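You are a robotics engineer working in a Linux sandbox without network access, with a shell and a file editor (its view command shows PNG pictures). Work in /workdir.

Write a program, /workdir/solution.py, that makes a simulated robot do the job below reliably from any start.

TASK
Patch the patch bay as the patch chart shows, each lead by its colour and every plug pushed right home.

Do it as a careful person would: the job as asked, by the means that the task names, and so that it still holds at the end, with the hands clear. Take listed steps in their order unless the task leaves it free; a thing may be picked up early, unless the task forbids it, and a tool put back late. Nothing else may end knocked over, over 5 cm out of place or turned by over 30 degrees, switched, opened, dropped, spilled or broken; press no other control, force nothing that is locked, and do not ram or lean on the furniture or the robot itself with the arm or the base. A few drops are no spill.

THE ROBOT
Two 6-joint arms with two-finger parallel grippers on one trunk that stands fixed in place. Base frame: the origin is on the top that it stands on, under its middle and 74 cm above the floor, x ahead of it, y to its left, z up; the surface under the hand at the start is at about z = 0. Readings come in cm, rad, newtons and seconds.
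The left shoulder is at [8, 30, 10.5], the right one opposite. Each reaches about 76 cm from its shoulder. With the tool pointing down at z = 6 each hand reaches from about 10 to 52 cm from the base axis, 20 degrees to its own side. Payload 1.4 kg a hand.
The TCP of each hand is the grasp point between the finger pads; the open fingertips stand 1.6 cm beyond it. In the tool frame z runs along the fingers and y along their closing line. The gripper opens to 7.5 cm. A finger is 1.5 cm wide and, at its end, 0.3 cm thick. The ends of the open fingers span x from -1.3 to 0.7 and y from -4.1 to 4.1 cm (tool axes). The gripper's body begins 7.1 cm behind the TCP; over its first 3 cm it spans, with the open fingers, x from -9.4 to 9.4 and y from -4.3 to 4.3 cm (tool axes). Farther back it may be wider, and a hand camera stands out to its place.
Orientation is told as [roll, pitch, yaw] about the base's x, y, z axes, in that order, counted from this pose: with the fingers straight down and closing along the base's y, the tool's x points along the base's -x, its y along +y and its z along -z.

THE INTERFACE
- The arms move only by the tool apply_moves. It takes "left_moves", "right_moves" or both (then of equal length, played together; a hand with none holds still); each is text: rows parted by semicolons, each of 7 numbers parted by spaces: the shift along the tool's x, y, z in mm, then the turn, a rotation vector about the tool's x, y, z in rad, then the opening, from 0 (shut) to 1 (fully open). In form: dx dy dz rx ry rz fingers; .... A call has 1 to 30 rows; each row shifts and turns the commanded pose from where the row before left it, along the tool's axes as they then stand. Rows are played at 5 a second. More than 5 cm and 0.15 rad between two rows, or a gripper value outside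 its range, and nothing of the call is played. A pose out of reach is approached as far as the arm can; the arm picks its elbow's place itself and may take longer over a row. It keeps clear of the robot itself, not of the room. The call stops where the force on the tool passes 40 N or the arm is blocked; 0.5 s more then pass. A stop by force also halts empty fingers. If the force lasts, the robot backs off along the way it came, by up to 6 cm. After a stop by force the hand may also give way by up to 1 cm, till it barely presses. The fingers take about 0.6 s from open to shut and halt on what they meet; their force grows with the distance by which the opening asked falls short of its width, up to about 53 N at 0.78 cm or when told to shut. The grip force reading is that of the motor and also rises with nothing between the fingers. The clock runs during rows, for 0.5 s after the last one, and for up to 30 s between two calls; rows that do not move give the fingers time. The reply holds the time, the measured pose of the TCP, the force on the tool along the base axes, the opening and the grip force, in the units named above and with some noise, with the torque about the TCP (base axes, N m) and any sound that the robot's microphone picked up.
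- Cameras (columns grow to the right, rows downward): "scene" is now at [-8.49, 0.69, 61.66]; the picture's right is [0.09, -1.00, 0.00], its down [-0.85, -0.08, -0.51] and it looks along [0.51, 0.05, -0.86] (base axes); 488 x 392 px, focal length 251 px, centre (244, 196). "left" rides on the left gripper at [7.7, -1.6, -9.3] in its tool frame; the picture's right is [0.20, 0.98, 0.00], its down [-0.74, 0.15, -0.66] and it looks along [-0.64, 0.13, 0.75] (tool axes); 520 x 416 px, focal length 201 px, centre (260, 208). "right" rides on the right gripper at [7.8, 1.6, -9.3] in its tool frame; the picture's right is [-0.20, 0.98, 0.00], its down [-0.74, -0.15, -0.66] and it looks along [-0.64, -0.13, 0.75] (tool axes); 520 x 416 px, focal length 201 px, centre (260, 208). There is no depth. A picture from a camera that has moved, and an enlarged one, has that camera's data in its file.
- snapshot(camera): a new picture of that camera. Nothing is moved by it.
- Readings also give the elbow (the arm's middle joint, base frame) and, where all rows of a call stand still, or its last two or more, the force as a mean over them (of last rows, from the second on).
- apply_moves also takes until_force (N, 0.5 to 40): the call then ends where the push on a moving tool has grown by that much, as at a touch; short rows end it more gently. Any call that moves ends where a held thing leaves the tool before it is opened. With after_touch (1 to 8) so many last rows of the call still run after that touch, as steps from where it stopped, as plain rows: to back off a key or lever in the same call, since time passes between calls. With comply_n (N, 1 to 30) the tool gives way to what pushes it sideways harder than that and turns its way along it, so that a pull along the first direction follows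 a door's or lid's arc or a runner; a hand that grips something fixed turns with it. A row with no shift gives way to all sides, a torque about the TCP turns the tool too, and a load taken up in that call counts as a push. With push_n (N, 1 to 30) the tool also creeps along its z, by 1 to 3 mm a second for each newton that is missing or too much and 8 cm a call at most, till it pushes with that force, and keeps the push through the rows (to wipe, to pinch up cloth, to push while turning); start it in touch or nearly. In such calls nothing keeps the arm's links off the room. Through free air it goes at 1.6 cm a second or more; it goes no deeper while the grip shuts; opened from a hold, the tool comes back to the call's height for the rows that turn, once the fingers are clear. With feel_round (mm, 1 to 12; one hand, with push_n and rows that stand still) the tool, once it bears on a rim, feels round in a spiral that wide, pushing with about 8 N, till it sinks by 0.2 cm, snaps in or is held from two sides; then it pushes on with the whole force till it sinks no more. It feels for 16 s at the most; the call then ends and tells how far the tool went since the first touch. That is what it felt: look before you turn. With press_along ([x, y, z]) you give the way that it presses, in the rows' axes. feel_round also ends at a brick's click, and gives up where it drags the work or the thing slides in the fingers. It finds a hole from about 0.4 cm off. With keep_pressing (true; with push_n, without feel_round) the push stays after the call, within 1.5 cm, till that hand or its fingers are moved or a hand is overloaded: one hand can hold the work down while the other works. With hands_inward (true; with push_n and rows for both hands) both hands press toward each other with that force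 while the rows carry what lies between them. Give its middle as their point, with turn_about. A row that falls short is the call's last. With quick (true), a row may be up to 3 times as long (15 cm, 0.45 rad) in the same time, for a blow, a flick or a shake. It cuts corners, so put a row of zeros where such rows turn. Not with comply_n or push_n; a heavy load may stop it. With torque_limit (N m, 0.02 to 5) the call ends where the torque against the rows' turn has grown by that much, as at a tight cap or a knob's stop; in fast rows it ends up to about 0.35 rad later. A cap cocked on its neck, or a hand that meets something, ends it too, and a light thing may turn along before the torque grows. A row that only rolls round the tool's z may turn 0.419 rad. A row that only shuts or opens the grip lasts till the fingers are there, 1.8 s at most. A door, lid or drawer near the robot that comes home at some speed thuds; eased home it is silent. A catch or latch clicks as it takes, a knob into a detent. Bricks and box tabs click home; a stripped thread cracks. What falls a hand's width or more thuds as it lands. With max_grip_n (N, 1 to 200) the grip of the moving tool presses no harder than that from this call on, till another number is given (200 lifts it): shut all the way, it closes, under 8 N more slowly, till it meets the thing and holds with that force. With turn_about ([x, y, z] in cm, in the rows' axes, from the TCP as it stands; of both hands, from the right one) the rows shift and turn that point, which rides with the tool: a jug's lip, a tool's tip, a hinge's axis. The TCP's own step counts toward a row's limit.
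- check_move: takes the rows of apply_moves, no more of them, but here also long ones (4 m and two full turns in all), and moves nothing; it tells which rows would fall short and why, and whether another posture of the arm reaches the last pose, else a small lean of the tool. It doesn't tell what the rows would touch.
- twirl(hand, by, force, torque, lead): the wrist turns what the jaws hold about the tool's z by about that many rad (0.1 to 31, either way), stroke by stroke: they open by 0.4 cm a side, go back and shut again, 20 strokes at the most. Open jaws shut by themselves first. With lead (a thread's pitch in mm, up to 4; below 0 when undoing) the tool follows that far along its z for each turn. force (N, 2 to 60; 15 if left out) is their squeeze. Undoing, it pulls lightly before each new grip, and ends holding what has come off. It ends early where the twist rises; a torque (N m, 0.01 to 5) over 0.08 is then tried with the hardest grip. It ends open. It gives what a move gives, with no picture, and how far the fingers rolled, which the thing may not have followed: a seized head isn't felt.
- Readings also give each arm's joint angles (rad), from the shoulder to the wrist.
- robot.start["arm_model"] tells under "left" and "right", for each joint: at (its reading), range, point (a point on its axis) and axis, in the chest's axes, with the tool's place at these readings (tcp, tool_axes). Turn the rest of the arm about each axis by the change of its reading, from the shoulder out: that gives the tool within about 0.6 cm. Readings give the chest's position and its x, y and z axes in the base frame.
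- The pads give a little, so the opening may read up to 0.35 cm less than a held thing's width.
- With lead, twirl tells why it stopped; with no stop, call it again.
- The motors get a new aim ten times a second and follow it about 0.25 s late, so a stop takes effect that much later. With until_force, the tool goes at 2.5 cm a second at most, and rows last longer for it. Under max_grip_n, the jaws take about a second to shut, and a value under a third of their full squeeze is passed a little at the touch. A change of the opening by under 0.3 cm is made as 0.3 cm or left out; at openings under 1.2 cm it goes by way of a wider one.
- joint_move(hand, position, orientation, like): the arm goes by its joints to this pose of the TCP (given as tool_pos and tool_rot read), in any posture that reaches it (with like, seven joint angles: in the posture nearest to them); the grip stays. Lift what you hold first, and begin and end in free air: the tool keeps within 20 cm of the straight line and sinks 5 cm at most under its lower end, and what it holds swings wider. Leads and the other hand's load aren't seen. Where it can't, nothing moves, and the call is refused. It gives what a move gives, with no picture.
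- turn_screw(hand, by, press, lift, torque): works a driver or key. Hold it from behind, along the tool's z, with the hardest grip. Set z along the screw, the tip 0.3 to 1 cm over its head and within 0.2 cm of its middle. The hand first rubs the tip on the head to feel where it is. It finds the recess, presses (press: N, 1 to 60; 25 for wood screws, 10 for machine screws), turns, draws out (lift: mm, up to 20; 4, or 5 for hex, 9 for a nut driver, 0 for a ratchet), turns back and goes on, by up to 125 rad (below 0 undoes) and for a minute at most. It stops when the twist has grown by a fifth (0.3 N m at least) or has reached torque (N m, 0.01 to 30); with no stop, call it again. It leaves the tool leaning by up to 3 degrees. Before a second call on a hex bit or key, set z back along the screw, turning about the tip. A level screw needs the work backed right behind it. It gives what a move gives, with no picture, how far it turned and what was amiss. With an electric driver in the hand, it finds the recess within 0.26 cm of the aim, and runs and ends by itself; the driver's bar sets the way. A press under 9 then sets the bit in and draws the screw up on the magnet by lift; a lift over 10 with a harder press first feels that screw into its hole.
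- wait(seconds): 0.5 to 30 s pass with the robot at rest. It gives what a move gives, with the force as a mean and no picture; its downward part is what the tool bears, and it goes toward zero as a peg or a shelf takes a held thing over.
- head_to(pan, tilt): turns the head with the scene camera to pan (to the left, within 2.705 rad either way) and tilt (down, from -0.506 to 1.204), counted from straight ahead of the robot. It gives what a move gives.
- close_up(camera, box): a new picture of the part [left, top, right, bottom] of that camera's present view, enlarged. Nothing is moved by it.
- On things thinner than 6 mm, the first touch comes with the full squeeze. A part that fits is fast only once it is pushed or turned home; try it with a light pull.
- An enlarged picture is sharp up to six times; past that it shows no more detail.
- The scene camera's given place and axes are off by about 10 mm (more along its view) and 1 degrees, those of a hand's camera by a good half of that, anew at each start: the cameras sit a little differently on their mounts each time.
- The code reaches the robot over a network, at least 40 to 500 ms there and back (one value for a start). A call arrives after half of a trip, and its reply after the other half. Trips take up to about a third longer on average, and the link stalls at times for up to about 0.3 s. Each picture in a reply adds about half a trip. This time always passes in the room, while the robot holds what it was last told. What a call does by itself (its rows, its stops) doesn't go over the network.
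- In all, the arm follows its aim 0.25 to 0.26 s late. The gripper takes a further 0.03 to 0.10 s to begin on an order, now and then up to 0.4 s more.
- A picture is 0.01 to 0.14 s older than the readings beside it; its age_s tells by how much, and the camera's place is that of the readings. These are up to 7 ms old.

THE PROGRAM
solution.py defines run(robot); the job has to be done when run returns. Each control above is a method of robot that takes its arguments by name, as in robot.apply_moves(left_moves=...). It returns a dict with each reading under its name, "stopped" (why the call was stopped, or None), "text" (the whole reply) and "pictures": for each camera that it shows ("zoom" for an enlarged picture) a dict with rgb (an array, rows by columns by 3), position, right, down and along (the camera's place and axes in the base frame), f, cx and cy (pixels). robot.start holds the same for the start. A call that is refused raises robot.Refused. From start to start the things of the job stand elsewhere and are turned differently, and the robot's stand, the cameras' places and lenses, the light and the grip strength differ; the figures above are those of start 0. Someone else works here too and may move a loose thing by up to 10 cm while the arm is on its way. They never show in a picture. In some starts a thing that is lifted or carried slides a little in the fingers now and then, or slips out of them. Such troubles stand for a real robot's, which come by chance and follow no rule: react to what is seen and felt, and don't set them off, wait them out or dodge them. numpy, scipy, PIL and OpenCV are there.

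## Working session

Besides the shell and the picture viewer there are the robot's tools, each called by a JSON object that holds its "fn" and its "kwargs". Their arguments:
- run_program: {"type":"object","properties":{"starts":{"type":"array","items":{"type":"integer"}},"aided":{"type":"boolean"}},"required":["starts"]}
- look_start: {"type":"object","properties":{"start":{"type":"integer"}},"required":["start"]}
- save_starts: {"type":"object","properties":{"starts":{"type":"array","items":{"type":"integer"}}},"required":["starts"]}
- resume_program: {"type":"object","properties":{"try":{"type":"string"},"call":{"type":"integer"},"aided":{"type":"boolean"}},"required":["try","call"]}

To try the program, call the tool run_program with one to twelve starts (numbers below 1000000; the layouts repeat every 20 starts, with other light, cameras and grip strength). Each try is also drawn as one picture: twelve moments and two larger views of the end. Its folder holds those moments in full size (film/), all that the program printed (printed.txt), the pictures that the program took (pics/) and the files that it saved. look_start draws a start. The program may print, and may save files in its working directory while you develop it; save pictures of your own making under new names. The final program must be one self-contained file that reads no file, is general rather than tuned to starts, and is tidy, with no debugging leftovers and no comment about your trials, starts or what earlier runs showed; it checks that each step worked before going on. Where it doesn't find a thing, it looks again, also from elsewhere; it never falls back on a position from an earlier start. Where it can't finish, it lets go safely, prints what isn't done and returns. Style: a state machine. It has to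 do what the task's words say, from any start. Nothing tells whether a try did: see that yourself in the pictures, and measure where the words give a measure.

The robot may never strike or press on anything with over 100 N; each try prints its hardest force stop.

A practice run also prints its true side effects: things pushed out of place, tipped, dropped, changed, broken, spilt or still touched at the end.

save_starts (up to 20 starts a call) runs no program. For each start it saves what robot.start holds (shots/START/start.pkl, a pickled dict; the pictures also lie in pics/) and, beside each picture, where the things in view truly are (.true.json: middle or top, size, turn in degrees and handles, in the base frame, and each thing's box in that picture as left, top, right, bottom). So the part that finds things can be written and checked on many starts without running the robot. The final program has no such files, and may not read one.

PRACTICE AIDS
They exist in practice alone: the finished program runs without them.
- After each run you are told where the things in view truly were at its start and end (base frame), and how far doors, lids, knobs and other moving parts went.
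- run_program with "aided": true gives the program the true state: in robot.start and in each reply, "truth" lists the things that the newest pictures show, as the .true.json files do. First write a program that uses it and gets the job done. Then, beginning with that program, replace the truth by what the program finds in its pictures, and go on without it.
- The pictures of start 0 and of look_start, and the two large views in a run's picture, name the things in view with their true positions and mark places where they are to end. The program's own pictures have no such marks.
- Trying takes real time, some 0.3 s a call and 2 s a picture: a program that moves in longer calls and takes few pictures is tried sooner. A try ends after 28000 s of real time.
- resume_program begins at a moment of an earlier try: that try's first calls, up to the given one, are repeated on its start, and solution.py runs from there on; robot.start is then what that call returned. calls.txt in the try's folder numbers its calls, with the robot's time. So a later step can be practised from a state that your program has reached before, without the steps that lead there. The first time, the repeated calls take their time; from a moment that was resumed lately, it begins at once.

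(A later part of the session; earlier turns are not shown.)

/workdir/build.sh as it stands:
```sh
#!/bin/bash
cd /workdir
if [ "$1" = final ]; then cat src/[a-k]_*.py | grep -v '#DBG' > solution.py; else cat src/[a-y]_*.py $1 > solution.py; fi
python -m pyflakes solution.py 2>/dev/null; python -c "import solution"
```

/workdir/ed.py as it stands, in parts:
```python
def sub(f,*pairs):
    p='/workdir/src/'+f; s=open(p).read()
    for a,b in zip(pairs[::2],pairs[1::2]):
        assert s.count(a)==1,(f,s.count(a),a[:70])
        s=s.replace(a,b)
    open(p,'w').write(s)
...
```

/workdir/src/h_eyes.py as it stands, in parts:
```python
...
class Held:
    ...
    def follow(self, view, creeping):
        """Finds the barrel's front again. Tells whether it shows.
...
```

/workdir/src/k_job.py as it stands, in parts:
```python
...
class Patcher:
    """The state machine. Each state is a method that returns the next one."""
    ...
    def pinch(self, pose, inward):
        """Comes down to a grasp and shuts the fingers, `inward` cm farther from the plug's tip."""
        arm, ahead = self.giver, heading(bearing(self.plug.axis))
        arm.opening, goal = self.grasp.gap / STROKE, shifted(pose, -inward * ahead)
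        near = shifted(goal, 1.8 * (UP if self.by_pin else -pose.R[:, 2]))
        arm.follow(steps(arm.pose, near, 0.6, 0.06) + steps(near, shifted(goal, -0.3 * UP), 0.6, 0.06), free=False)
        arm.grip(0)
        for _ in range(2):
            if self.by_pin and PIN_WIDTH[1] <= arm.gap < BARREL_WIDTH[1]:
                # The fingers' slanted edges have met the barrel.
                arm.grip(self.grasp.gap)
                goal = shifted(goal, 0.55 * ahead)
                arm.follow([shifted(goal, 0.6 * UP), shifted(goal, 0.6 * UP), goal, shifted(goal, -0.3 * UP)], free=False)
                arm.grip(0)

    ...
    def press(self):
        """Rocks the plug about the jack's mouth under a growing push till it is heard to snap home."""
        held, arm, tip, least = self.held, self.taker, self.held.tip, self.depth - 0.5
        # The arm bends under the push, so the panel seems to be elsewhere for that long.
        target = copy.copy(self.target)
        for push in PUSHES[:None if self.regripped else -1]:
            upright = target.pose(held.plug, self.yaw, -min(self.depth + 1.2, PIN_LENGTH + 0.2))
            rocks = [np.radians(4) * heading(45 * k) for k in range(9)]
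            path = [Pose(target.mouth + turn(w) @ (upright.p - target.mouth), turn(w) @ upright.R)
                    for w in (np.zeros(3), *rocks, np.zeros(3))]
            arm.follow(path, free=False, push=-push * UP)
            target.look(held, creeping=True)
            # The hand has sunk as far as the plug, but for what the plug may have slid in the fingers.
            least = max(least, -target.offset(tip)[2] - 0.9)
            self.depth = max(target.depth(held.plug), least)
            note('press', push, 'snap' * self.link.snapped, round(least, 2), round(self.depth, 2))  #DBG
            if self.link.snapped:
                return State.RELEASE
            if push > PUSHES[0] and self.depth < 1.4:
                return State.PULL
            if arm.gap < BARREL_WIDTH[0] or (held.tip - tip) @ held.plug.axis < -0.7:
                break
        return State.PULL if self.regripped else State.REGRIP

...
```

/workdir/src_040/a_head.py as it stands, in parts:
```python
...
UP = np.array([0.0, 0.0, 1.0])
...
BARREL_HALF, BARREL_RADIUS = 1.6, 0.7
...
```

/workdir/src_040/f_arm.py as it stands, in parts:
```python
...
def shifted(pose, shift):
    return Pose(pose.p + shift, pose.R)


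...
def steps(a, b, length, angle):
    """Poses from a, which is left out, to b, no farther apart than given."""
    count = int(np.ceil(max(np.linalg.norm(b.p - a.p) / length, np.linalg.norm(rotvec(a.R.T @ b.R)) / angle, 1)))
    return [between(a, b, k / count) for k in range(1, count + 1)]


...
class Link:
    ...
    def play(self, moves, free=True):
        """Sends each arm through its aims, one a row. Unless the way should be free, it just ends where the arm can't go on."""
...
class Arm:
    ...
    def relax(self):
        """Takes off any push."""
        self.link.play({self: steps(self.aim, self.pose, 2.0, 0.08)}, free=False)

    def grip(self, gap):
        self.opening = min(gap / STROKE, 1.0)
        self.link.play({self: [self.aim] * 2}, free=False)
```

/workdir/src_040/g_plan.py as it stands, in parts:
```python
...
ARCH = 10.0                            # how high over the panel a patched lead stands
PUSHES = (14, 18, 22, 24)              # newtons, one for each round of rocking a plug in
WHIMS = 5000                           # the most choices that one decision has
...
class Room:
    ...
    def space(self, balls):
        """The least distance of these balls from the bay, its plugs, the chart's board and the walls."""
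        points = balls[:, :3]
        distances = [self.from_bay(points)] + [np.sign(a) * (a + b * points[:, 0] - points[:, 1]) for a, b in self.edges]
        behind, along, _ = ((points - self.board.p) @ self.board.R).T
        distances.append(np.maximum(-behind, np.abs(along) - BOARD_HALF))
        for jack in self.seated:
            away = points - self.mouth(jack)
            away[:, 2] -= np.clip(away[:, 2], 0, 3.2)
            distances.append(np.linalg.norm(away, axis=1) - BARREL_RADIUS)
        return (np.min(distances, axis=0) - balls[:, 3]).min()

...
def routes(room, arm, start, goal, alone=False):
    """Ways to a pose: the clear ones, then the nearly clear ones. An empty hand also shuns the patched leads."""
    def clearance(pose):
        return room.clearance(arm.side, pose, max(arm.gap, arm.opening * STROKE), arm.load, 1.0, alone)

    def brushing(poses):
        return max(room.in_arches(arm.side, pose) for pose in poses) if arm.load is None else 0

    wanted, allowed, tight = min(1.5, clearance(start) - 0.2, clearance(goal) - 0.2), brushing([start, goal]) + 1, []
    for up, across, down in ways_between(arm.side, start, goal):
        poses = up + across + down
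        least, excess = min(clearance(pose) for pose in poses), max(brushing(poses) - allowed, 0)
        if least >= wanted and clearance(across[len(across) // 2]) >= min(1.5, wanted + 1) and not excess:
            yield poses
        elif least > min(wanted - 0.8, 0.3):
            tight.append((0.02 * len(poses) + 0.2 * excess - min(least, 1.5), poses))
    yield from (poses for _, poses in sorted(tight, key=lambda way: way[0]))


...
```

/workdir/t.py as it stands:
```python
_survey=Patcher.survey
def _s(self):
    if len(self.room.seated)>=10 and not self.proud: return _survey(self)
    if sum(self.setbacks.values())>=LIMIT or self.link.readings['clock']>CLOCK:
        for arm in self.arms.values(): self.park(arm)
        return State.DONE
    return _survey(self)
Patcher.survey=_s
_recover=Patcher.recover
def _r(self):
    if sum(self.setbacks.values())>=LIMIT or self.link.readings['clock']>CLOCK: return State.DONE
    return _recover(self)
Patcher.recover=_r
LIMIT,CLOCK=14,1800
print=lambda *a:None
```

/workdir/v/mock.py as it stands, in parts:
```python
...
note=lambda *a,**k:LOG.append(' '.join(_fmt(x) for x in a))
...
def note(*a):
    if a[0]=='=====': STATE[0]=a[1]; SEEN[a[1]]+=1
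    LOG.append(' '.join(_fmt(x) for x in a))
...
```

```bash
cd /workdir && grep -n -B8 -A3 "thud" runs/040_start106/log.txt | cut -c1-150 | sed 's/stops so far.*N//'; cat > /tmp/e.py <<'E'
from ed import *
sub('g_plan.py','np.clip(away[:, 2], 0, 3.2)','np.clip(away[:, 2], 0, 2 * BARREL_HALF + BOOT)',
'''    """Ways to a pose: the clear ones, then the nearly clear ones. An empty hand also shuns the patched leads."""''',
'''    """Ways to a pose: the clear ones that also shun the patched leads, then the nearly clear ones."""''',
'''for pose in poses) if arm.load is None else 0''','''for pose in poses)''',
'''PUSHES = (14, 18, 22, 24)              # newtons, one for each round of rocking a plug in''',
'''BOOT = 1.4                             # how far a plug is stiff behind its barrel
PUSHES = (14, 18, 20, 22, 24)          # newtons, one for each round of rocking a plug in''')
sub('k_job.py','''        for push in PUSHES[:None if self.regripped else -1]:''','''        # The hardest pushes could squash a cable under the barrel, so they are left for a plug that has stalled often.
        for push in PUSHES[:max(self.pinched[self.jack], 1) + 1 + self.regripped]:''',
'''        arm.follow(steps(arm.pose, near, 0.6, 0.06) + steps(near, shifted(goal, -0.3 * UP), 0.6, 0.06), free=False)
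''','''        arm.follow(steps(arm.pose, near, 0.6, 0.06) + steps(near, shifted(goal, -0.3 * UP), 0.6, 0.06), free=False)
        if not self.by_pin:
            arm.relax()
''')
E
PYTHONPATH=. python /tmp/e.py; awk '/SETBACK AIM a move/{c=1} c{print; n++} n>25{exit}' runs/039_start84/log.txt | cut -c1-150
```

```text
475-  mv 456.6 l [25.7  30.01 31.99] lag [ 0.17 -0.02  0.03] F [0 0 2] gap 2.50
476-follow 0.88 [ 0.08 -0.01 -0.19] 
477-  pic 97 held
478-held [ 0.55 -0.04  0.41] [31.31  1.18] tip [2.94 0.05 4.34] 0.46 (63 73 87 94 85 67 54 46)
479-===== DRAW blue (0 4) 456.60
480-draw [13.86 -3.13 33.6 ] 70 [ 28.   -27.35   7.74] 90 [ 0.    0.71 -0.71] likely [ 19.   -11.41   0.7 ] False
481-  mv 464.3 r [13.91 -3.12 33.35] lag [-0.05 -0.01  0.25] F [ 2 -1 -4] gap 1.22
482-  mv 466.0 r [13.91 -3.12 33.36] lag [-0.05 -0.01  0.24] F [ 1 -1 -5] gap 1.22
483:  mv 472.7 r [ 27.67 -26.02   7.43] lag [-0.08 -0.32  0.37] F [-4  4 -1] gap 1.22 heard: thud
484-  mv 473.8 r [ 28.23 -27.14   7.44] lag [-0.06 -0.22  0.35] F [-2  3 -2] gap 1.22
485-  pic 98 survey
486-  pic 99 survey
SETBACK AIM a move was cut short: stopped in row 10 (left hand): the held thing left the tool; the commanded pose is now the measured one
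===== RECOVER white (0 5) 772.10
  mv 773.1 l [28.11  7.15  9.57] lag [0.01 0.01 0.  ] F [0 1 0] gap 0.00
  mv 774.5 l [28.11  7.15  9.57] lag [0.01 0.01 0.  ] F [ 0 -1 -1] gap 2.49
  mv 776.1 l [26.83  9.1  14.08] lag [ 0.12 -0.04  0.61] F [-1  0 -3] gap 2.49
  mv 781.6 l [25.75 30.01 32.12] lag [ 0.12 -0.02 -0.1 ] F [ 0 -2  2] gap 2.49
  mv 782.5 r [ 30.17 -18.91  14.25] lag [0. 0. 0.] F [ 0  0 -1] gap 1.25
===== DRAW white (0 5) 782.50
  mv 784.7 r [ 30.08 -18.91  24.61] lag [0.2  0.04 0.31] F [-2 -1 -5] gap 1.25
draw [12.71 17.54 33.52] 85 [20.   -8.99  7.83] 90 [ 0.    0.26 -0.97] likely [23.53 13.6   0.78] True
  mv 792.1 r [12.59 17.67 33.49] lag [-0.12  0.36 -0.01] F [ 1 -3 -3] gap 1.25
  mv 795.0 r [12.68 17.65 33.36] lag [ 0.03 -0.11  0.16] F [1 4 4] gap 1.25
  mv 801.9 r [20.01 -8.8   8.04] lag [-0.24 -0.55 -0.19] F [1 5 2] gap 1.25
  pic 140 survey
  pic 141 survey
loose ((g (25.30 -34.40 0.70) 180 0.95) (g (25.00 -38.50 0.70) 172 0.90) (w (20.30 13.50 0.70) 75 0.83))
drawn [-3.27 -0.05 -0.08] 7 [21.71 -6.08  0.  ]
===== APPROACH white (0 5) 801.90
grasp True -3.00 left [21.33 17.55  1.6 ] [ 0.  0. -1.] 2.20 bias [0. 0. 0.]
  mv 814.3 l [21.49 17.41  8.46] lag [-0.36  0.07 -0.36] F [1 0 3] gap 3.51
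  pic 142 hover
hover (((-0.20 2.60 -0.00) 75 0.66))
===== PICK white (0 5) 814.30
grasp True -3.00 left [21.1  20.11  1.6 ] [ 0.  0. -1.] 2.20 bias [0. 0. 0.]
  mv 816.8 l [21.28 19.92  4.18] lag [-0.05  0.37 -0.08] F [ 0 -3  2] gap 3.51
lying (0.86 0.86 0.86 0.86 0.86 0.79 0.86 0.78 0.78 0.78 0.74 0.75) ([20.02 15.61  0.05] [0.22 0.97 0.05])
```

```bash
cd /workdir && sed -i 's/max(self.pinched\[self.jack\], 1) + 1 + self.regripped\]/max(self.pinched[self.jack], 1) + 2]/' src/k_job.py && grep -n "for push in" src/k_job.py && cp t.py t2.py && cat >> t2.py <<'E'
LIMIT,CLOCK=22,2050
_done=set()
def _drop(self,arm,tag):
    if tag in _done: return
    _done.add(tag); note('NOTE forced',tag); arm.grip(3.5); arm.link.play({arm:[arm.aim]*5},free=False); arm.grip(0)
_enter=Patcher.enter
def _e(self):
    n=len(self.room.seated)
    if n==2 and self.giver.load is not None: _drop(self,self.giver,'A')
    if n==5: _drop(self,self.taker,'C')
    if n==6: _drop(self,self.taker,'B')
    if n==9: _drop(self,self.taker,'C2')
    return _enter(self)
Patcher.enter=_e
_take=Patcher.take
def _t(self):
    if len(self.room.seated)==1: _drop(self,self.giver,'D')
    return _take(self)
Patcher.take=_t
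E
./build.sh t2.py && timeout 500 python v/mock.py "[8]" 0.0 2>&1 | tail -5 | cut -c1-250
```

```text
606:        for push in PUSHES[:max(self.pinched[self.jack], 1) + 2]:
    state = getattr(self, state.name.lower())()
  File "/workdir/src/k_job.py", line 612, in press
    target.look(held, creeping=True)
    ~~~~~~~~~~~^^^^^^^^^^^^^^^^^^^^^
TypeError: go.<locals>.look() got an unexpected keyword argument 'creeping'
```

```bash
cd /workdir && grep -n "def look" v/mock.py; sed -i 's/def look(self, *held=None)/def look(self,held=None,creeping=False)/; s/def look(s, *held=None)/def look(s,held=None,creeping=False)/' v/mock.py; timeout 550 python v/mock.py "[8,17]" 0.15 2>&1 | tail -30 | cut -c1-200
```

```text
79:    def look(self,held=None):
8 1845 34s Not done: red in back jack 1, red in front jack 3 [("PICK: the red plug isn't under the hand", 5), ('The blue plug has come out of its jack.', 3), ("TAKE: the right hand doesn't get round t
17 1811 58s Not done: blue in back jack 2, blue in front jack 1, white in back jack 6, white in front jack 4 [('SEARCH: no white plug is in view and within reach', 12), ("PICK: the blue plug isn't und
Counter({'SURVEY': 79, 'APPROACH': 75, 'PICK': 70, 'RECOVER': 52, 'SHIFT': 33, 'OFFER': 31, 'TAKE': 30, 'AIM': 28, 'PRESS': 28, 'ENTER': 27, 'RELEASE': 26, 'DRAW': 20, 'SEARCH': 14, 'REVISIT': 7, 'PUL
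wall Counter({('RECOVER', 1): 1})
[[ 0.48  2.21  6.62 10.83 11.32]
 [18.08 18.23 19.18 23.97 25.8 ]]
```

{"fn": "run_program", "kwargs": {"starts": [108,117,102,112], "aided": true}}

```text
start 108: the program ran to its end; ended at 2124 s after 1244 calls; force stops 0; side effects: none; picture: runs/041_start108/film.png
truly, at the start (base frame, cm): red lead middle [46.2, 27.2, 0.6]; red plug middle [39.2, 26.7, 0.7], turned -83.0 degrees; red plug middle [39.7, 22.4, 0.7], turned -83.0 degrees; blue lead middle [33.8, 29.0, 0.3]; blue plug middle [22.6, 30.2, 0.7], turned -92.0 degrees; blue plug middle [22.4, 25.8, 0.7], turned -92.0 degrees; yellow lead middle [50.9, -23.9, 0.6]; yellow plug middle [41.9, -17.2, 0.8], turned 48.0 degrees; yellow plug middle [39.7, -22.4, 0.7], turned 86.0 degrees; green lead middle [45.0, -32.7, 0.3]; green plug middle [33.4, -31.0, 0.7], turned -88.0 degrees; green plug middle [33.8, -35.4, 0.7], turned -88.0 degrees; white lead middle [32.2, 37.8, 0.3]; tailpiece middle [43.1, -39.0, 0.7], turned -90.0 degrees; guitar bridge middle [30.5, -39.0, 0.7], turned -90.0 degrees; pickup ring middle [42.7, -45.3, 0.5], turned -90.0 degrees
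truly, at the end (base frame, cm): red lead middle [30.2, 10.8, 8.7]; red plug middle [26.4, 15.9, 2.5], turned 83.0 degrees; red plug middle [31.9, 11.8, 6.4], turned -80.0 degrees; blue lead middle [32.5, 12.2, 10.1]; blue plug middle [33.8, 8.2, 6.5], turned 141.0 degrees; blue plug middle [27.5, 9.6, 6.4], turned -128.0 degrees; yellow lead middle [33.5, 0.7, 9.3]; yellow plug middle [34.6, -4.7, 6.4], turned -109.0 degrees; yellow plug middle [35.5, 4.7, 6.4], turned -93.0 degrees; green lead middle [36.1, 1.8, 9.2]; green plug middle [39.1, -2.5, 6.4], turned -57.0 degrees; green plug middle [29.3, 6.0, 6.4], turned 99.0 degrees; white lead middle [38.0, -2.1, 11.1]; white plug middle [32.8, -1.1, 6.4], turned 135.0 degrees; white plug middle [40.9, -6.1, 6.4], turned -110.0 degrees; guitar bridge middle [30.5, -39.0, 0.7], turned -90.0 degrees

start 117: the program ran to its end; ended at 1661 s after 1023 calls; force stops 0; side effects: none; picture: runs/041_start117/film.png
truly, at the start (base frame, cm): red lead middle [43.1, 22.6, 0.3]; red plug middle [32.2, 25.4, 0.7], turned -94.0 degrees; red plug middle [31.9, 21.0, 0.7], turned -94.0 degrees; blue lead middle [28.5, 28.5, 0.5]; blue plug middle [17.0, 29.9, 0.7], turned -88.0 degrees; blue plug middle [17.2, 25.5, 0.7], turned -88.0 degrees; yellow lead middle [52.5, -20.1, 0.3]; yellow plug middle [41.7, -15.6, 0.7], turned -102.0 degrees; yellow plug middle [40.8, -19.9, 0.7], turned -102.0 degrees; green lead middle [52.1, -29.1, 0.3]; green plug middle [40.7, -27.0, 0.7], turned -89.0 degrees; green plug middle [40.8, -31.4, 0.7], turned -89.0 degrees; white lead middle [28.7, 34.2, 0.3]; tailpiece middle [43.1, -39.0, 0.7], turned -90.0 degrees; guitar bridge middle [30.5, -39.0, 0.7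], turned -90.0 degrees; pickup ring middle [42.7, -45.3, 0.5], turned -90.0 degrees
truly, at the end (base frame, cm): red lead middle [33.8, 6.8, 11.2]; red plug middle [26.3, 3.8, 6.4], turned 120.0 degrees; red plug middle [30.3, 12.3, 6.4], turned -18.0 degrees; blue lead middle [32.6, 9.5, 10.1]; blue plug middle [30.8, 8.3, 6.4], turned 108.0 degrees; blue plug middle [25.4, 11.7, 6.4], turned -176.0 degrees; yellow lead middle [29.6, -0.7, 8.8]; yellow plug middle [27.2, -4.2, 6.5], turned 51.0 degrees; yellow plug middle [31.2, 4.3, 6.4], turned 67.0 degrees; green lead middle [31.5, 1.3, 9.5]; green plug middle [32.1, -3.6, 6.4], turned -110.0 degrees; green plug middle [25.8, 7.7, 6.4], turned 70.0 degrees; white lead middle [27.3, -14.1, 4.5]; white plug middle [21.7, -13.4, 0.9], turned 176.0 degrees; white plug middle [35.0, -21.7, 1.0], turned 33.0 degrees; guitar bridge middle [30.5, -39.0, 0.7], turned -90.0 degrees

start 102: the program ran to its end; ended at 2100 s after 1199 calls; force stops 1, the hardest at 40 N; side effects: pb white b is still touched; pb white lead is still touched; picture: runs/041_start102/film.png
truly, at the start (base frame, cm): red lead middle [38.8, 14.8, 0.3]; red plug middle [29.6, 21.9, 0.7], turned -117.0 degrees; red plug middle [27.6, 18.0, 0.7], turned -117.0 degrees; blue lead middle [53.9, 33.0, 0.3]; blue plug middle [42.4, 34.5, 0.7], turned -86.0 degrees; blue plug middle [42.6, 30.1, 0.7], turned -86.0 degrees; yellow lead middle [28.2, -6.4, 0.3]; yellow plug middle [16.6, -5.3, 0.7], turned -84.0 degrees; yellow plug middle [17.0, -9.7, 0.7], turned -84.0 degrees; green lead middle [52.4, -30.7, 0.3]; green plug middle [42.0, -25.6, 0.7], turned -105.0 degrees; green plug middle [40.8, -29.8, 0.7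], turned -105.0 degrees; white lead middle [54.1, 39.7, 0.3]; white plug middle [43.2, 43.6, 0.7], turned -99.0 degrees; white plug middle [42.5, 39.2, 0.7], turned -99.0 degrees; tailpiece middle [43.1, -39.0, 0.7], turned -90.0 degrees
truly, at the end (base frame, cm): red plug middle [28.7, 0.0, 6.4], turned -119.0 degrees; blue lead middle [28.4, 6.5, 9.1]; blue plug middle [25.2, 7.2, 6.4], turned -150.0 degrees; yellow lead middle [30.9, -3.8, 9.0]; yellow plug middle [32.3, -7.2, 6.4], turned 29.0 degrees; green lead middle [34.9, 0.5, 12.4]; green plug middle [27.0, 3.6, 6.4], turned 81.0 degrees; white lead middle [26.2, -23.1, 4.9]; white plug middle [21.1, -17.6, 1.2], turned -76.0 degrees; white plug middle [30.3, -27.1, 5.8], turned -8.0 degrees; guitar bridge middle [30.5, -39.0, 0.7], turned -90.0 degrees; patch bay middle [32.0, -0.6, 3.0], turned -64.0 degrees; pickup ring middle [30.5, -45.3, 0.5], turned -90.0 degrees; pickup ring middle [42.7, -45.3, 0.5], turned -90.0 degrees; pickup middle [30.2, -53.3, 1.4], turned -86.0 degrees; pickup middle [41.2, -53.3, 1.4], turned -93.0 degrees

start 112: the program ran to its end; ended at 858 s after 538 calls; force stops 4, the hardest at 50 N; side effects: pb case was pushed out of place; picture: runs/041_start112/film.png
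truly, at the start (base frame, cm): red lead middle [43.8, 22.4, 0.3]; red plug middle [32.8, 25.1, 0.7], turned -93.0 degrees; red plug middle [32.6, 20.7, 0.7], turned -93.0 degrees; blue lead middle [27.3, 34.7, 0.4]; blue plug middle [16.6, 29.8, 0.7], turned -53.0 degrees; blue plug middle [19.4, 26.3, 0.7], turned -55.0 degrees; yellow lead middle [44.0, -18.7, 0.3]; yellow plug middle [32.6, -17.2, 0.7], turned -70.0 degrees; yellow plug middle [34.1, -21.3, 0.7], turned -70.0 degrees; green lead middle [31.8, -26.2, 0.3]; green plug middle [20.6, -23.1, 0.7], turned -94.0 degrees; green plug middle [20.3, -27.5, 0.7], turned -94.0 degrees; white lead middle [29.6, 34.7, 0.6]; tailpiece middle [43.1, -39.0, 0.7], turned -90.0 degrees; guitar bridge middle [30.5, -39.0, 0.7], turned -90.0 degrees; pickup ring middle [42.7, -45.3, 0.5], turned -90.0 degrees
truly, at the end (base frame, cm): red lead middle [17.7, -5.7, 9.4]; red plug middle [20.2, -12.9, 6.4], turned -149.0 degrees; red plug middle [11.3, -9.7, 6.5], turned -129.0 degrees; blue lead middle [27.3, 34.7, 0.4]; blue plug middle [16.6, 29.8, 0.7], turned -53.0 degrees; blue plug middle [19.4, 26.3, 0.7], turned -55.0 degrees; yellow lead middle [19.6, -10.4, 9.5]; yellow plug middle [28.0, -11.2, 6.4], turned -125.0 degrees; yellow plug middle [19.1, -8.0, 6.4], turned 158.0 degrees; green lead middle [19.9, -5.2, 7.7]; green plug middle [19.8, -11.5, 6.5], turned 103.0 degrees; green plug middle [16.0, -3.7, 0.7], turned 110.0 degrees; white lead middle [29.6, 34.7, 0.6]; white plug middle [19.8, 40.9, 0.7], turned -111.0 degrees; white plug middle [18.3, 36.9, 0.7], turned -109.0 degrees; guitar bridge middle [30.5, -39.0, 0.7], turned -90.0 degrees
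```

```bash
cd /workdir && python sm.py 041 2>&1 | cut -c1-420
```

```text
## 041_start102
 t15 #6 red FR(0.38) SH
 t62 #11 yellow FR(0.38) SH
 t122 #18 yellow OF TA DR
 t193 #27 yellow AI02#32 EN.... PR 14:2.00 18s:3.02 OK 3.05 OF TA <forced D> !!#39 TAKE the right hand hasn't got the yellow plug: its fingers are 0.0 cm apart
 t277 #43 yellow OF TA <gap 1.83> AI14#58 EN.... PR 14:1.98 18s:3.02 OK 3.03
 t386 #69 red OF TA <gap 1.80> DR
 t484 #84 red AI12#91 EN <forced A> PR 14:1.97 18s:3.03 OK 3.04 OF !!#98 OFFER the left hand hasn't got the red plug: its fingers are 0.0 cm apart
 t563 #102 red !!#107 PICK the left hand hasn't got the red plug: its fingers are 1.24 cm apart
 t619 #111 red !!#112 APPROACH the red plug lies where the left hand cannot take it REV PU DR
 t684 #124 red AI12#131 EN....... PR 14:1.99 18s:3.00 OK 3.00 OF TA AI00#150 EN.... PR 14:2.14 18s:3.05 OK 3.05
 t823 #161 green OF TA DR
 t894 #170 green AI11#175 EN.... PR 14:1.98 18s:3.03 OK 3.04 OF TA AI04#190 EN <forced C> !!#190 ENTER the green plug has left the fingers REV PU DR
 t1054 #202 green !!#201 APPROACH the green plug lies where the right hand cannot take it DR
 t1081 #204 green AI11#209 EN.... PR 14:1.98 18s:3.03 OK 3.03 OF TA AI04#224 EN.... PR 14:1.98 18s:3.03 OK 3.03
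 t1206 #235 blue OF TA DR
 t1284 #245 blue AI01#252 EN <forced B> !!#281 ENTER the blue plug doesn't find its jack AI01#285 EN.... PR 14:1.94 18s:3.07 OK 2.96 OF TA AI10#301 EN.... PR 14:1.97 18s:2.99 OK 3.01
 t1510 #312 white OF TA DR
 t1583 #321 white !!#320 APPROACH the white plug lies where the left hand cannot take it DR
 t1614 #323 white !!#322 APPROACH the white plug lies where the left hand cannot take it DR
 t1644 #325 white !!#324 APPROACH the white plug lies where the left hand cannot take it DR
 t1673 #327 white !!#326 APPROACH the white plug lies where the left hand cannot take it DR
 t1702 #329 white !!#328 APPROACH the white plug lies where the left hand cannot take it
 t1731 #332 white SH
 t1773 #338 white OF TA DR
 t1845 #347 white AI05#354 EN.... PR 14:1.84 18s:3.02 OK 3.03 OF TA AI13#369 EN <forced C2> !!#369 ENTER the white plug has left the fingers REV PU DR
 t2015 #381 white !!#382 APPROACH the white plug isn't where it was seen DR
 t2066 #385 white !!#388 PICK the left hand hasn't got the white plug: its fingers are 0.19 cm apart
 seated 11
## 041_start108
 t14 #6 yellow OF TA DR
 t88 #14 yellow AI02#19 EN.... PR 14:2.00 18s:3.02 OK 3.03 OF TA <forced D> !!#26 TAKE the right hand hasn't got the yellow plug: its fingers are 0.0 cm apart REV PU DR
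 t218 #38 yellow AI02#43 EN..... PR 14:1.99 18s:3.02 OK 3.02 OF TA AI14#60 EN.... PR 14:2.01 18s:3.01 OK 3.00
 t340 #71 blue OF TA <gap 2.38> <stalled> !!#85 TAKE the right hand doesn't get round the blue plug OF TA DR
 t484 #92 blue !!#93 APPROACH the blue plug isn't where it was seen DR
 t530 #96 blue AI01#101 EN <forced A> PR 14:1.99 18s:3.01 OK 3.02 OF !!#108 OFFER the left hand hasn't got the blue plug: its fingers are 0.0 cm apart
 t607 #112 blue OF TA AI10#122 EN.... PR 14:2.38 18s:3.00 OK 3.00
 t696 #133 green OF TA DR
 t765 #141 green AI11#146 EN.... PR 14:1.96 18s:3.03 OK 3.02 OF TA AI04#162 EN <forced C> !!#162 ENTER the green plug has left the fingers REV PU DR
 t927 #174 green AI11#181 EN..... PR 14:2.02 18s:3.02 OK 3.02 OF TA AI04#197 EN.... PR 14:1.99 18s:3.04 OK 3.03
 t1054 #208 white OF TA DR
 t1125 #216 white AI05#221 EN <forced B> !!#221 ENTER the white plug has left the fingers OF TA DR
 t1216 #228 white !!#227 APPROACH the white plug lies where the left hand cannot take it DR
 t1249 #230 white AI05#235 EN.............. !!#251 ENTER a move was cut short: stopped in row 5 (left hand): the held thing left the tool; the  <recover back_off a move was cut short: out of reach> DR
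 t1358 #254 white AI05#259 EN.... PR 14:1.85 18s:3.01 OK 3.04 OF TA AI13#274 EN.... PR 14:1.98 18s:3.00 OK 3.02
 t1484 #285 red SH
 t1512 #290 red OF TA DR
 t1582 #300 red !!#299 APPROACH the red plug lies where the right hand cannot take it DR
 t1608 #302 red !!#301 APPROACH the red plug lies where the right hand cannot take it DR
 t1631 #304 red !!#303 APPROACH the red plug lies where the right hand cannot take it DR
 t1655 #306 red !!#305 APPROACH the red plug lies where the right hand cannot take it DR
 t1681 #308 red !!#307 APPROACH the red plug lies where the right hand cannot take it
 t1704 #311 red OF TA DR
 t1773 #320 red !!#321 APPROACH the red plug lies where the right hand cannot take it DR
 t1813 #324 red !!#323 APPROACH the red plug lies where the right hand cannot take it DR
 t1837 #326 red !!#327 APPROACH the red plug lies where the right hand cannot take it DR
 t1876 #330 red AI00#336 EN.... PR 14:2.07 18s:3.02 OK 3.05 OF TA AI12#351 EN <forced C2> !!#351 ENTER the red plug has left the fingers REV PU DR
 t2032 #363 red !!#362 APPROACH the red plug lies where the right hand cannot take it AI00#368 EN................... PR 14:1.92 18s:2.97 OK 2.94
 seated 12
## 041_start112
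 t13 #6 yellow OF TA DR
 t80 #15 yellow AI02#20 EN.... PR 14:2.04 18s:3.02 OK 3.03 OF TA <forced D> !!#27 TAKE the right hand hasn't got the yellow plug: its fingers are 0.0 cm apart
 t152 #31 yellow OF TA AI14#40 EN.... PR 14:1.95 18s:3.02 OK 3.02
 t228 #51 red OF TA DR
 t295 #60 red AI12#65 EN <forced A> PR 14:2.26 18s:3.00 OK 3.00 OF !!#76 OFFER the left hand hasn't got the red plug: its fingers are 0.0 cm apart
 t364 #80 red OF TA AI00#91 EN.... PR 14:2.44 18s:3.01 OK 2.99
 t446 #102 green OF TA DR
 t511 #111 green !!#110 APPROACH the green plug lies where the right hand cannot take it DR
 t537 #113 green AI11#118 EN.... PR 14:2.02 18s:3.02 OK 3.02 OF TA AI04#133 EN <forced C> !!#133 ENTER the green plug has left the fingers REV PU DR
 t680 #145 green !!#144 APPROACH the green plug lies where the right hand cannot take it DR
 t703 #147 green !!#149 PICK a move was cut short: stopped in row 4 (right hand): the force on the tool passed its l DR
 t748 #152 green !!#151 APPROACH the green plug lies where the right hand cannot take it DR
 t776 #154 green !!#153 APPROACH the green plug lies where the right hand cannot take it DR
 t802 #156 green !!#157 PICK a move was cut short: stopped in row 3 (right hand): the force on the tool passed its l !!#157 SURVEY the bay isn't in view !!#157 SURVEY the bay isn't in view !!#157 SURVEY the bay isn't in view !!#157 SURVEY the bay isn't in view !!#157 SURVEY the bay isn't in view
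 seated 5
## 041_start117
 t14 #6 yellow OF TA DR
 t84 #14 yellow AI02#19 EN.... PR 14:1.98 18s:3.02 OK 3.03 OF TA <forced D> !!#26 TAKE the right hand hasn't got the yellow plug: its fingers are 0.0 cm apart REV PU DR
 t205 #38 yellow AI02#43 EN.... PR 14:1.97 18s:3.02 OK 3.05 OF TA AI14#58 EN....... PR 14:2.01 18s:2.99 OK 2.98
 t321 #72 red OF TA DR
 t392 #81 red AI12#86 EN <forced A> PR 14:2.21 18s:2.99 OK 2.99 OF !!#93 OFFER the left hand hasn't got the red plug: its fingers are 0.0 cm apart
 t464 #97 red OF TA AI00#107 EN..... PR 14:2.03 18s:3.01 OK 3.02
 t553 #119 green OF TA DR
 t620 #127 green AI11#132 EN.... PR 14:1.98 18s:3.01 OK 3.02 OF TA AI04#147 EN <forced C> PR 14:2.00 18s:3.01 OK 3.01
 t738 #159 white OF TA <stalled> !!#169 TAKE a move was cut short: out of reach OF TA <stalled> <stalled> !!#183 TAKE the right hand doesn't get round the white plug OF TA <stalled> <stalled> !!#196 TAKE the right hand doesn't get round the white plug OF TA DR
 t977 #204 white !!#203 APPROACH the white plug lies where the left hand cannot take it DR
 t1002 #206 white AI05#212 EN <forced B> !!#212 ENTER the white plug has left the fingers OF TA DR
 t1094 #220 white !!#219 APPROACH the white plug lies where the left hand cannot take it DR
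 t1122 #222 white !!#221 APPROACH the white plug lies where the left hand cannot take it DR
 t1148 #224 white !!#223 APPROACH the white plug lies where the left hand cannot take it DR
 t1175 #226 white !!#227 PICK the white plug lies where the left hand cannot take it DR
 t1217 #230 white !!#229 APPROACH the white plug lies where the left hand cannot take it
 t1238 #233 white OF TA DR
 t1306 #241 white !!#240 APPROACH the white plug lies where the left hand cannot take it AI05#244 EN..... PR 14:2.08 18:2.07 20:2.06 REG PR 14:3.25 18:3.57 20:3.59 PU !!#258 PULL the white plug doesn't go home AI !!#261 AIM the white plug isn't to be seen in the fingers AI !!#264 AIM the white plug isn't to be seen in the fingers
 t1404 #268 blue OF TA DR
 t1473 #277 blue !!#282 PICK the left hand hasn't got the blue plug: its fingers are 0.0 cm apart DR
 t1534 #285 blue AI01#290 EN....... PR 14:1.92 18s:2.96 OK 2.96 OF TA AI10#310 EN.... PR 14:2.01 18s:3.03 OK 3.02
 seated 9
```

View /workdir/runs/041_start112/film.png

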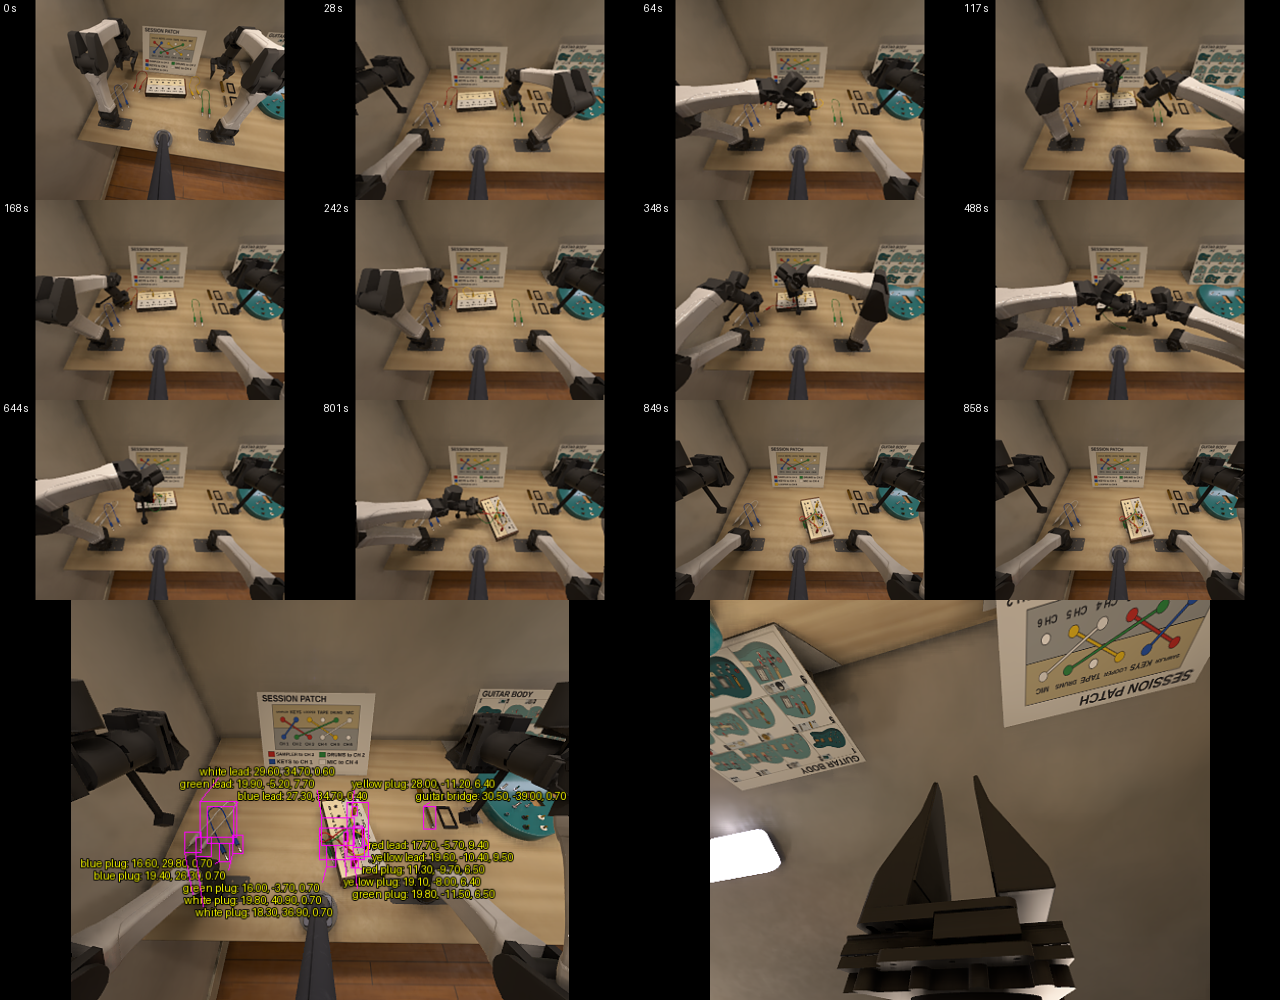

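```bash
cd /workdir && for r in 102 108 117; do echo "## $r"; grep -E "^draw|^drawn|cannot take|^loose|^===== DRAW" runs/041_start$r/log.txt | awk '/^=====/{h=$3" "$NF} /^draw /{d=$0} /^loose/{l=$0} /^drawn/{n=$0; if(last) print last, "OK"; last=h" | "d" | "n} /cannot take/{print last, "FAIL\n      ",l; last=""} END{print last}' | sed -E 's/ +/ /g' | cut -c1-230; done
```

```text
## 102
yellow 175.70 | draw [ 15.83 -18.52 33.52] -70 [16. 9.35 7.74] -90 [ 0. -0.71 -0.71] likely [16. -9. 0.7] False | drawn [ 4.41 -5.4 0. ] 22 [23.4 4.41 0. ] OK
red 467.50 | draw [13.86 -3.13 33.6 ] 70 [ 28. -27.35 7.74] 90 [ 0. 0.71 -0.71] likely [ 19. -11.41 0.7 ] False | drawn [-1.82 5.04 0. ] -30 [23.28 -0.94 0. ] FAIL
 loose ((r (26.40 16.40 0.70) -165 0.94) (b (44.20 36.10 0.70) -173 0.80) (b (44.40 31.70 0.70) -173 0.75) (g (42.80 -28.60 0.70) 165 0.86) (g (43.90 -24.40 0.70) 165 0.81) (w (44.90 44.90 0.70) 172 0.80) (w (44.40 40.60 0.70) 172
red 669.40 | draw [15.86 5.87 33.6 ] 70 [ 30. -17.8 7.8] 90 [ 0. 0. -1.] likely [28.38 22.3 0.7 ] True | drawn [-11.71 -17.99 0. ] -98 [25.98 0.39 0. ] OK
green 879.30 | draw [ 15.83 -18.52 33.52] -70 [16. 9.35 7.74] -90 [ 0. -0.71 -0.71] likely [16. -9. 0.7] False | drawn [ 5.89 0.89 -0. ] -8 [17.11 5.89 -0. ] OK
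green 1036.00 | draw [ 15.83 -18.52 33.52] -70 [16. 9.35 7.74] -90 [ 0. -0.71 -0.71] likely [16. -9. 0.7] False | drawn [-7.94 2.59 0. ] 262 [15.41 -7.94 0. ] FAIL
 loose ((b (44.60 36.10 0.70) -173 0.53) (g (8.10 -6.40 0.70) 172 0.79) (w (44.40 40.60 0.70) -8 0.73) (w (45.10 44.90 0.70) 172 0.57))
green 1063.50 | draw [ 25.83 -14.77 33.52] -70 [11.66 9.09 7.74] -15 [ 0.68 -0.18 -0.71] likely [12.83 -8.31 0.7 ] True | drawn [ 5.36 0.57 -0. ] 8 [17.6 -3.01 -0. ] OK
blue 1265.80 | draw [13.86 -3.13 33.6 ] 70 [ 28. -27.35 7.74] 90 [ 0. 0.71 -0.71] likely [ 19. -11.41 0.7 ] False | drawn [0.88 8.56 0. ] 0 [24.98 -5.04 0. ] OK
white 1565.30 | draw [13.86 -3.13 33.6 ] 70 [ 28. -27.35 7.74] 90 [ 0. 0.71 -0.71] likely [ 19. -11.41 0.7 ] False | drawn [ 21.72 -21.53 -0. ] 45 [-11.51 -8.05 -0. ] FAIL
 loose ((w (40.70 -32.90 0.70) 165 0.47) (w (39.60 -35.50 0.70) 172 0.44))
white 1591.30 | draw [13.86 -3.13 33.6 ] 70 [ 28. -27.35 7.74] 90 [ 0. 0.71 -0.71] likely [ 40.72 -32.94 0.7 ] True | drawn [ 0. -0.43 0. ] 0 [-11.88 -7.83 0. ] FAIL
 loose ((w (18.70 -3.10 0.70) 112 0.83) (w (40.70 -33.40 0.70) 165 0.45))
white 1621.50 | draw [14.61 2.66 33.6 ] 70 [ 22. -24.35 7.74] 90 [ 0. 0.71 -0.71] likely [ 32.64 -33.45 0.7 ] True | drawn [-0.51 4.6 0. ] 15 [-7.3 -8.53 0. ] FAIL
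 loose ((w (21.10 2.60 0.70) 82 0.71) (w (32.10 -28.80 0.70) 165 0.56))
white 1651.60 | draw [13.96 -0.16 33.6 ] 85 [ 28. -24.35 7.74] 90 [ 0. 0.71 -0.71] likely [ 39.04 -26.06 0.7 ] True | drawn [ 1.31 -2.76 0. ] -15 [-10.35 -8.29 0. ] FAIL
 loose ((w (15.80 -1.50 0.70) 112 0.79) (w (40.30 -28.80 0.70) 165 0.50))
white 1681.00 | draw [16.61 -0.34 33.6 ] 70 [ 23.85 -27.32 7.74] 65 [ 0.3 0.64 -0.71] likely [ 34.68 -34.85 0.7 ] True | drawn [ 1.43 2.87 -0. ] -8 [ -7.94 -10.41 0. ] FAIL
 loose ((w (22.80 -0.80 0.70) 90 0.75) (w (36.10 -32.00 0.70) 142 0.64))
white 1826.80 | draw [13.96 -0.16 33.6 ] 85 [ 28. -24.35 7.74] 90 [ 0. 0.71 -0.71] likely [19. -8.41 0.7 ] False | drawn [5.11 2.29 0. ] -278 [17.43 -5.57 0. ] OK
white 1997.30 | draw [12.17 -4.61 33.6 ] 85 [ 32. -24.35 7.74] 90 [ 0. 0.71 -0.71] likely [ 19.27 -11.27 0.7 ] False | drawn [ 3.86 -1.21 0. ] -120 [14.42 -1.87 0. ] OK
white 2047.00 | draw [10.17 -7.61 33.6 ] 85 [ 30. -27.35 7.74] 90 [ 0. 0.71 -0.71] likely [ 21.13 -15.48 0.7 ] True | drawn [-0.18 -0.35 0. ] 0 [14.29 -1.49 0. ]
## 108
yellow 70.20 | draw [ 19.86 -12.62 33.6 ] -70 [20. 15.35 7.74] -90 [ 0. -0.71 -0.71] likely [20. -3. 0.7] False | drawn [ 0.49 -6.23 0. ] -15 [24.23 0.49 0. ] OK
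yellow 199.00 | draw [ 12.72 -14.64 33.6 ] -85 [20.15 11.87 7.8 ] -40 [ 0. 0. -1.] likely [12.68 -9.49 0.79] True | drawn [ 2.95 0.71 -0.09] 41 [21.21 1.15 0. ] OK
blue 465.80 | draw [19.86 3.62 33.6 ] 70 [ 20. -24.35 7.74] 90 [ 0. 0.71 -0.71] likely [20. -6. 0.7] False | drawn [-2.3 -3.99 -0. ] 15 [14.01 2.3 -0. ] OK
blue 507.00 | draw [21.86 3.62 33.6 ] 70 [ 22. -24.35 7.74] 90 [ 0. 0.71 -0.71] likely [19.7 -9.99 0.7 ] True | drawn [0.78 1.86 0. ] 7 [15.87 1.52 -0. ] OK
green 747.60 | draw [ 19.86 -12.62 33.6 ] -70 [20. 15.35 7.74] -90 [ 0. -0.71 -0.71] likely [20. -3. 0.7] False | drawn [-2.84 -0.8 0. ] -15 [18.8 -2.84 0. ] OK
green 908.20 | draw [ 11.96 -14.84 33.6 ] -85 [26. 9.35 7.74] -90 [ 0. -0.71 -0.71] likely [17. -6.59 0.7 ] False | drawn [-2.1 -0.17 0. ] 45 [19.2 -1.73 0. ] OK
white 1108.80 | draw [19.86 6.62 33.6 ] 70 [ 20. -21.35 7.74] 90 [ 0. 0.71 -0.71] likely [20. -3. 0.7] False | drawn [-2.96 -1.27 0. ] 23 [16.73 2.96 0. ] OK
white 1200.00 | draw [19.86 3.62 33.6 ] 70 [ 20. -24.35 7.74] 90 [ 0. 0.71 -0.71] likely [20. -6. 0.7] False | drawn [ 2.56 -12.32 0. ] 15 [ 5.68 -2.56 0. ] FAIL
 loose ((r (41.60 22.60 0.70) -173 0.87) (r (41.20 25.40 0.70) -158 0.76) (w (22.60 -18.30 0.70) 105 0.73) (w (30.60 -30.80 0.70) 165 0.47))
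white 1225.00 | draw [19.07 14.57 33.52] 70 [ 11.66 -12.09 7.74] 15 [ 0.68 0.18 -0.71] likely [15.94 -7.18 0.7 ] True | drawn [0.38 2.22 0. ] -53 [ 7.92 -2.35 0. ] OK
white 1334.40 | draw [12.72 11.64 33.6 ] 85 [ 20.15 -14.87 7.8 ] 40 [ 0. 0. -1.] likely [18.73 -8.24 0.95] True | drawn [-4.48 10.82 -0.25] -49 [18.47 1.01 0. ] OK
red 1563.40 | draw [ 19.86 -12.62 33.6 ] -70 [20. 15.35 7.74] -90 [ 0. -0.71 -0.71] likely [20. -3. 0.7] False | drawn [-0.02 15.57 0. ] -30 [ 2.43 -0.02 0. ] FAIL
 loose ((r (20.00 12.60 0.70) -120 0.98))
red 1585.70 | draw [ 27.83 -11.77 33.52] -70 [14. 11.8 7.8] -90 [ 0. 0. -1.] likely [15.2 9.89 0.7 ] True | drawn [-0.96 1.06 0. ] -30 [ 1.03 -0.32 0. ] FAIL
 loose ((r (14.20 11.00 0.70) -120 0.89))
red 1610.30 | draw [ 19.83 -18.52 33.52] -70 [20.15 8.87 7.8 ] -40 [ 0. 0. -1.] likely [19.68 7.97 0.7 ] True | drawn [-1.2 -2.4 0. ] 45 [ 3.42 -1.52 0. ] FAIL
 loose ((r (18.50 5.60 0.70) -105 0.98))
red 1633.60 | draw [ 17.83 -18.52 33.52] -70 [17.66 9.09 7.74] -15 [ 0.68 -0.18 -0.71] likely [16.48 5.58 0.7 ] True | drawn [ 1.37 -1.01 0. ] 15 [ 4.43 -0.15 0. ] FAIL
 loose ((r (17.80 4.60 0.70) -90 0.92))
red 1658.30 | draw [ 25.07 -14.57 33.52] -70 [18. 12.35 7.74] -90 [ 0. -0.71 -0.71] likely [19. 7.68 0.7 ] True | drawn [-0.55 1.79 -0. ] -37 [ 2.56 -0.22 0. ] FAIL
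 loose ((r (18.40 9.50 0.70) -112 0.95))
red 1754.40 | draw [19.86 -6.62 33.6 ] -70 [20. 21.35 7.74] -90 [ 0. -0.71 -0.71] likely [20. 3. 0.7] False | drawn [ 1.03 10.81 0. ] -53 [7.19 1.03 0. ] FAIL
 loose ((r (21.00 13.80 0.70) -142 0.94))
red 1790.20 | draw [ 27.83 -14.77 33.52] -70 [14.15 8.87 7.8 ] -40 [ 0. 0. -1.] likely [15.47 6.12 0.7 ] True | drawn [ 3.77 -4.08 -0. ] 0 [ 8.65 1.05 -0. ] FAIL
 loose ((r (19.20 2.00 0.70) -98 0.90))
red 1815.80 | draw [ 29.83 -14.77 33.52] -70 [15.66 9.09 7.74] -15 [ 0.68 -0.18 -0.71] likely [21.24 2.04 0.7 ] True | drawn [0. 0. 0.] 0 [ 8.65 1.05 -0. ] FAIL
 loose ()
red 1854.10 | draw [ 25.83 -14.77 33.52] -70 [11.66 9.09 7.74] -15 [ 0.68 -0.18 -0.71] likely [16.78 8.32 0.7 ] True | drawn [ 1.32 -3.13 -0. ] -15 [ 6.35 3.38 -0. ] OK
red 2013.20 | draw [ 19.83 -18.52 33.52] -70 [20. 9.35 7.74] -90 [ 0. -0.71 -0.71] likely [20. -9. 0.7] False | drawn [-7.93 10.62 0. ] -83 [ 7.38 -7.93 0. ] FAIL
 loose ((r (12.10 1.60 0.70) -173 0.90))

## 117
yellow 67.90 | draw [ 15.83 -18.52 33.52] -70 [16. 9.18 7.81] -90 [ 0. -0.5 -0.87] likely [16. -9. 0.7] False | drawn [ 3.89 -7.31 0. ] 0 [25.31 3.89 0. ] OK
yellow 186.90 | draw [11.96 -9.59 33.6 ] -85 [12.15 17.87 7.8 ] -40 [ 0. 0. -1.] likely [15.94 -6.99 0.72] True | drawn [ 0.02 0.93 -0.02] -26 [24.06 3.96 0. ] OK
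red 373.90 | draw [15.83 18.52 33.52] 70 [16. -9.35 7.74] 90 [ 0. 0.71 -0.71] likely [16. 9. 0.7] False | drawn [6.89 8.13 0. ] -22 [26.13 -6.89 0. ] OK
green 603.60 | draw [ 15.83 -18.52 33.52] -70 [16. 9.18 7.81] -90 [ 0. -0.5 -0.87] likely [16. -9. 0.7] False | drawn [ 1.68 -5.52 -0. ] -8 [23.52 1.68 -0. ] OK
white 959.60 | draw [15.83 18.52 33.52] 70 [16. -9.35 7.74] 90 [ 0. 0.71 -0.71] likely [16. 9. 0.7] False | drawn [4.42 1.4 0. ] -15 [19.4 -4.42 0. ] FAIL
 loose ((b (20.20 19.60 0.70) -165 0.88) (b (19.60 21.50 0.70) -158 0.88) (w (20.40 10.40 0.70) 75 0.72) (w (23.20 -10.70 0.70) 165 0.44))
white 985.20 | draw [11.96 9.59 33.6 ] 85 [ 12.19 -17.95 7.8 ] 15 [ 0. 0. -1.] likely [16.42 1.4 0.7 ] True | drawn [-2.4 -4.05 0. ] -8 [15.35 -2.02 0. ] OK
white 1075.90 | draw [13.96 12.59 33.6 ] 85 [ 13.83 -15.05 7.81] 15 [ 0.48 0.13 -0.87] likely [14. 3. 0.7] False | drawn [ 2.42 -15.79 0. ] -142 [ 2.21 -2.42 0. ] FAIL
 loose ((b (20.20 19.60 0.70) -165 0.88) (b (19.60 21.50 0.70) -158 0.87) (w (16.40 -12.80 0.70) -53 0.43))
white 1101.20 | draw [15.83 18.52 33.52] 70 [16. -9.35 7.74] 90 [ 0. 0.71 -0.71] likely [18.42 -6.79 0.7 ] True | drawn [-1.65 6.13 0. ] 232 [ 8.33 -0.77 0. ] FAIL
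 loose ((b (20.20 19.60 0.70) -165 0.88) (b (19.60 21.50 0.70) -158 0.88) (w (16.80 -0.70 0.70) 180 0.66) (w (23.10 -11.00 0.70) 165 0.40))
white 1130.30 | draw [13.96 9.59 33.6 ] 85 [ 14.15 -17.87 7.8 ] 40 [ 0. 0. -1.] likely [14.77 -9.67 0.7 ] True | drawn [ 9.99 -6.36 -0. ] -142 [ 1.97 -10.77 -0. ] FAIL
 loose ((b (20.20 19.60 0.70) -165 0.87) (b (19.60 21.50 0.70) -158 0.87) (w (24.80 -16.00 0.70) 38 0.44))
white 1155.70 | draw [15.83 18.52 33.52] 70 [16. -9.35 7.74] 90 [ 0. 0.71 -0.71] likely [26.77 -7.03 0.7 ] True | drawn [-10.97 6.37 0. ] -210 [8.35 0.21 0. ] FAIL
 loose ((b (20.20 19.60 0.70) -165 0.88) (b (19.60 21.50 0.70) -158 0.88) (w (15.80 -0.70 0.70) -173 0.67))
white 1199.10 | draw [13.96 9.59 33.6 ] 85 [ 14.15 -17.87 7.8 ] 40 [ 0. 0. -1.] likely [ 12.07 -10.47 0.99] True | drawn [12.41 -5.51 -0.29] 29 [ 2.02 -10.48 0. ] FAIL
 loose ((b (20.20 19.60 0.70) -165 0.88) (b (19.60 21.50 0.70) -158 0.88) (w (24.50 -16.00 0.70) 38 0.47))
white 1288.10 | draw [15.83 18.52 33.52] 70 [16. -9.35 7.74] 90 [ 0. 0.71 -0.71] likely [16. 9. 0.7] False | drawn [2.86 2.23 0. ] -22 [20.23 -2.86 0. ] FAIL
 loose ((b (19.60 21.50 0.70) -158 0.90) (b (20.20 19.60 0.70) -165 0.87) (w (18.90 11.20 0.70) 68 0.80) (w (22.20 -11.00 0.70) 165 0.52))
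blue 1455.00 | draw [15.83 18.52 33.52] 70 [16. -9.35 7.74] 90 [ 0. 0.71 -0.71] likely [16. 9. 0.7] False | drawn [3.53 6.31 0. ] -7 [24.31 -3.53 0. ] OK
blue 1517.50 | draw [11.96 9.59 33.6 ] 85 [ 12.19 -17.95 7.8 ] 15 [ 0. 0. -1.] likely [13.88 5.53 0.82] True | drawn [ 5.08 1.25 -0.12] -7 [24.77 -6.96 0. ]
```

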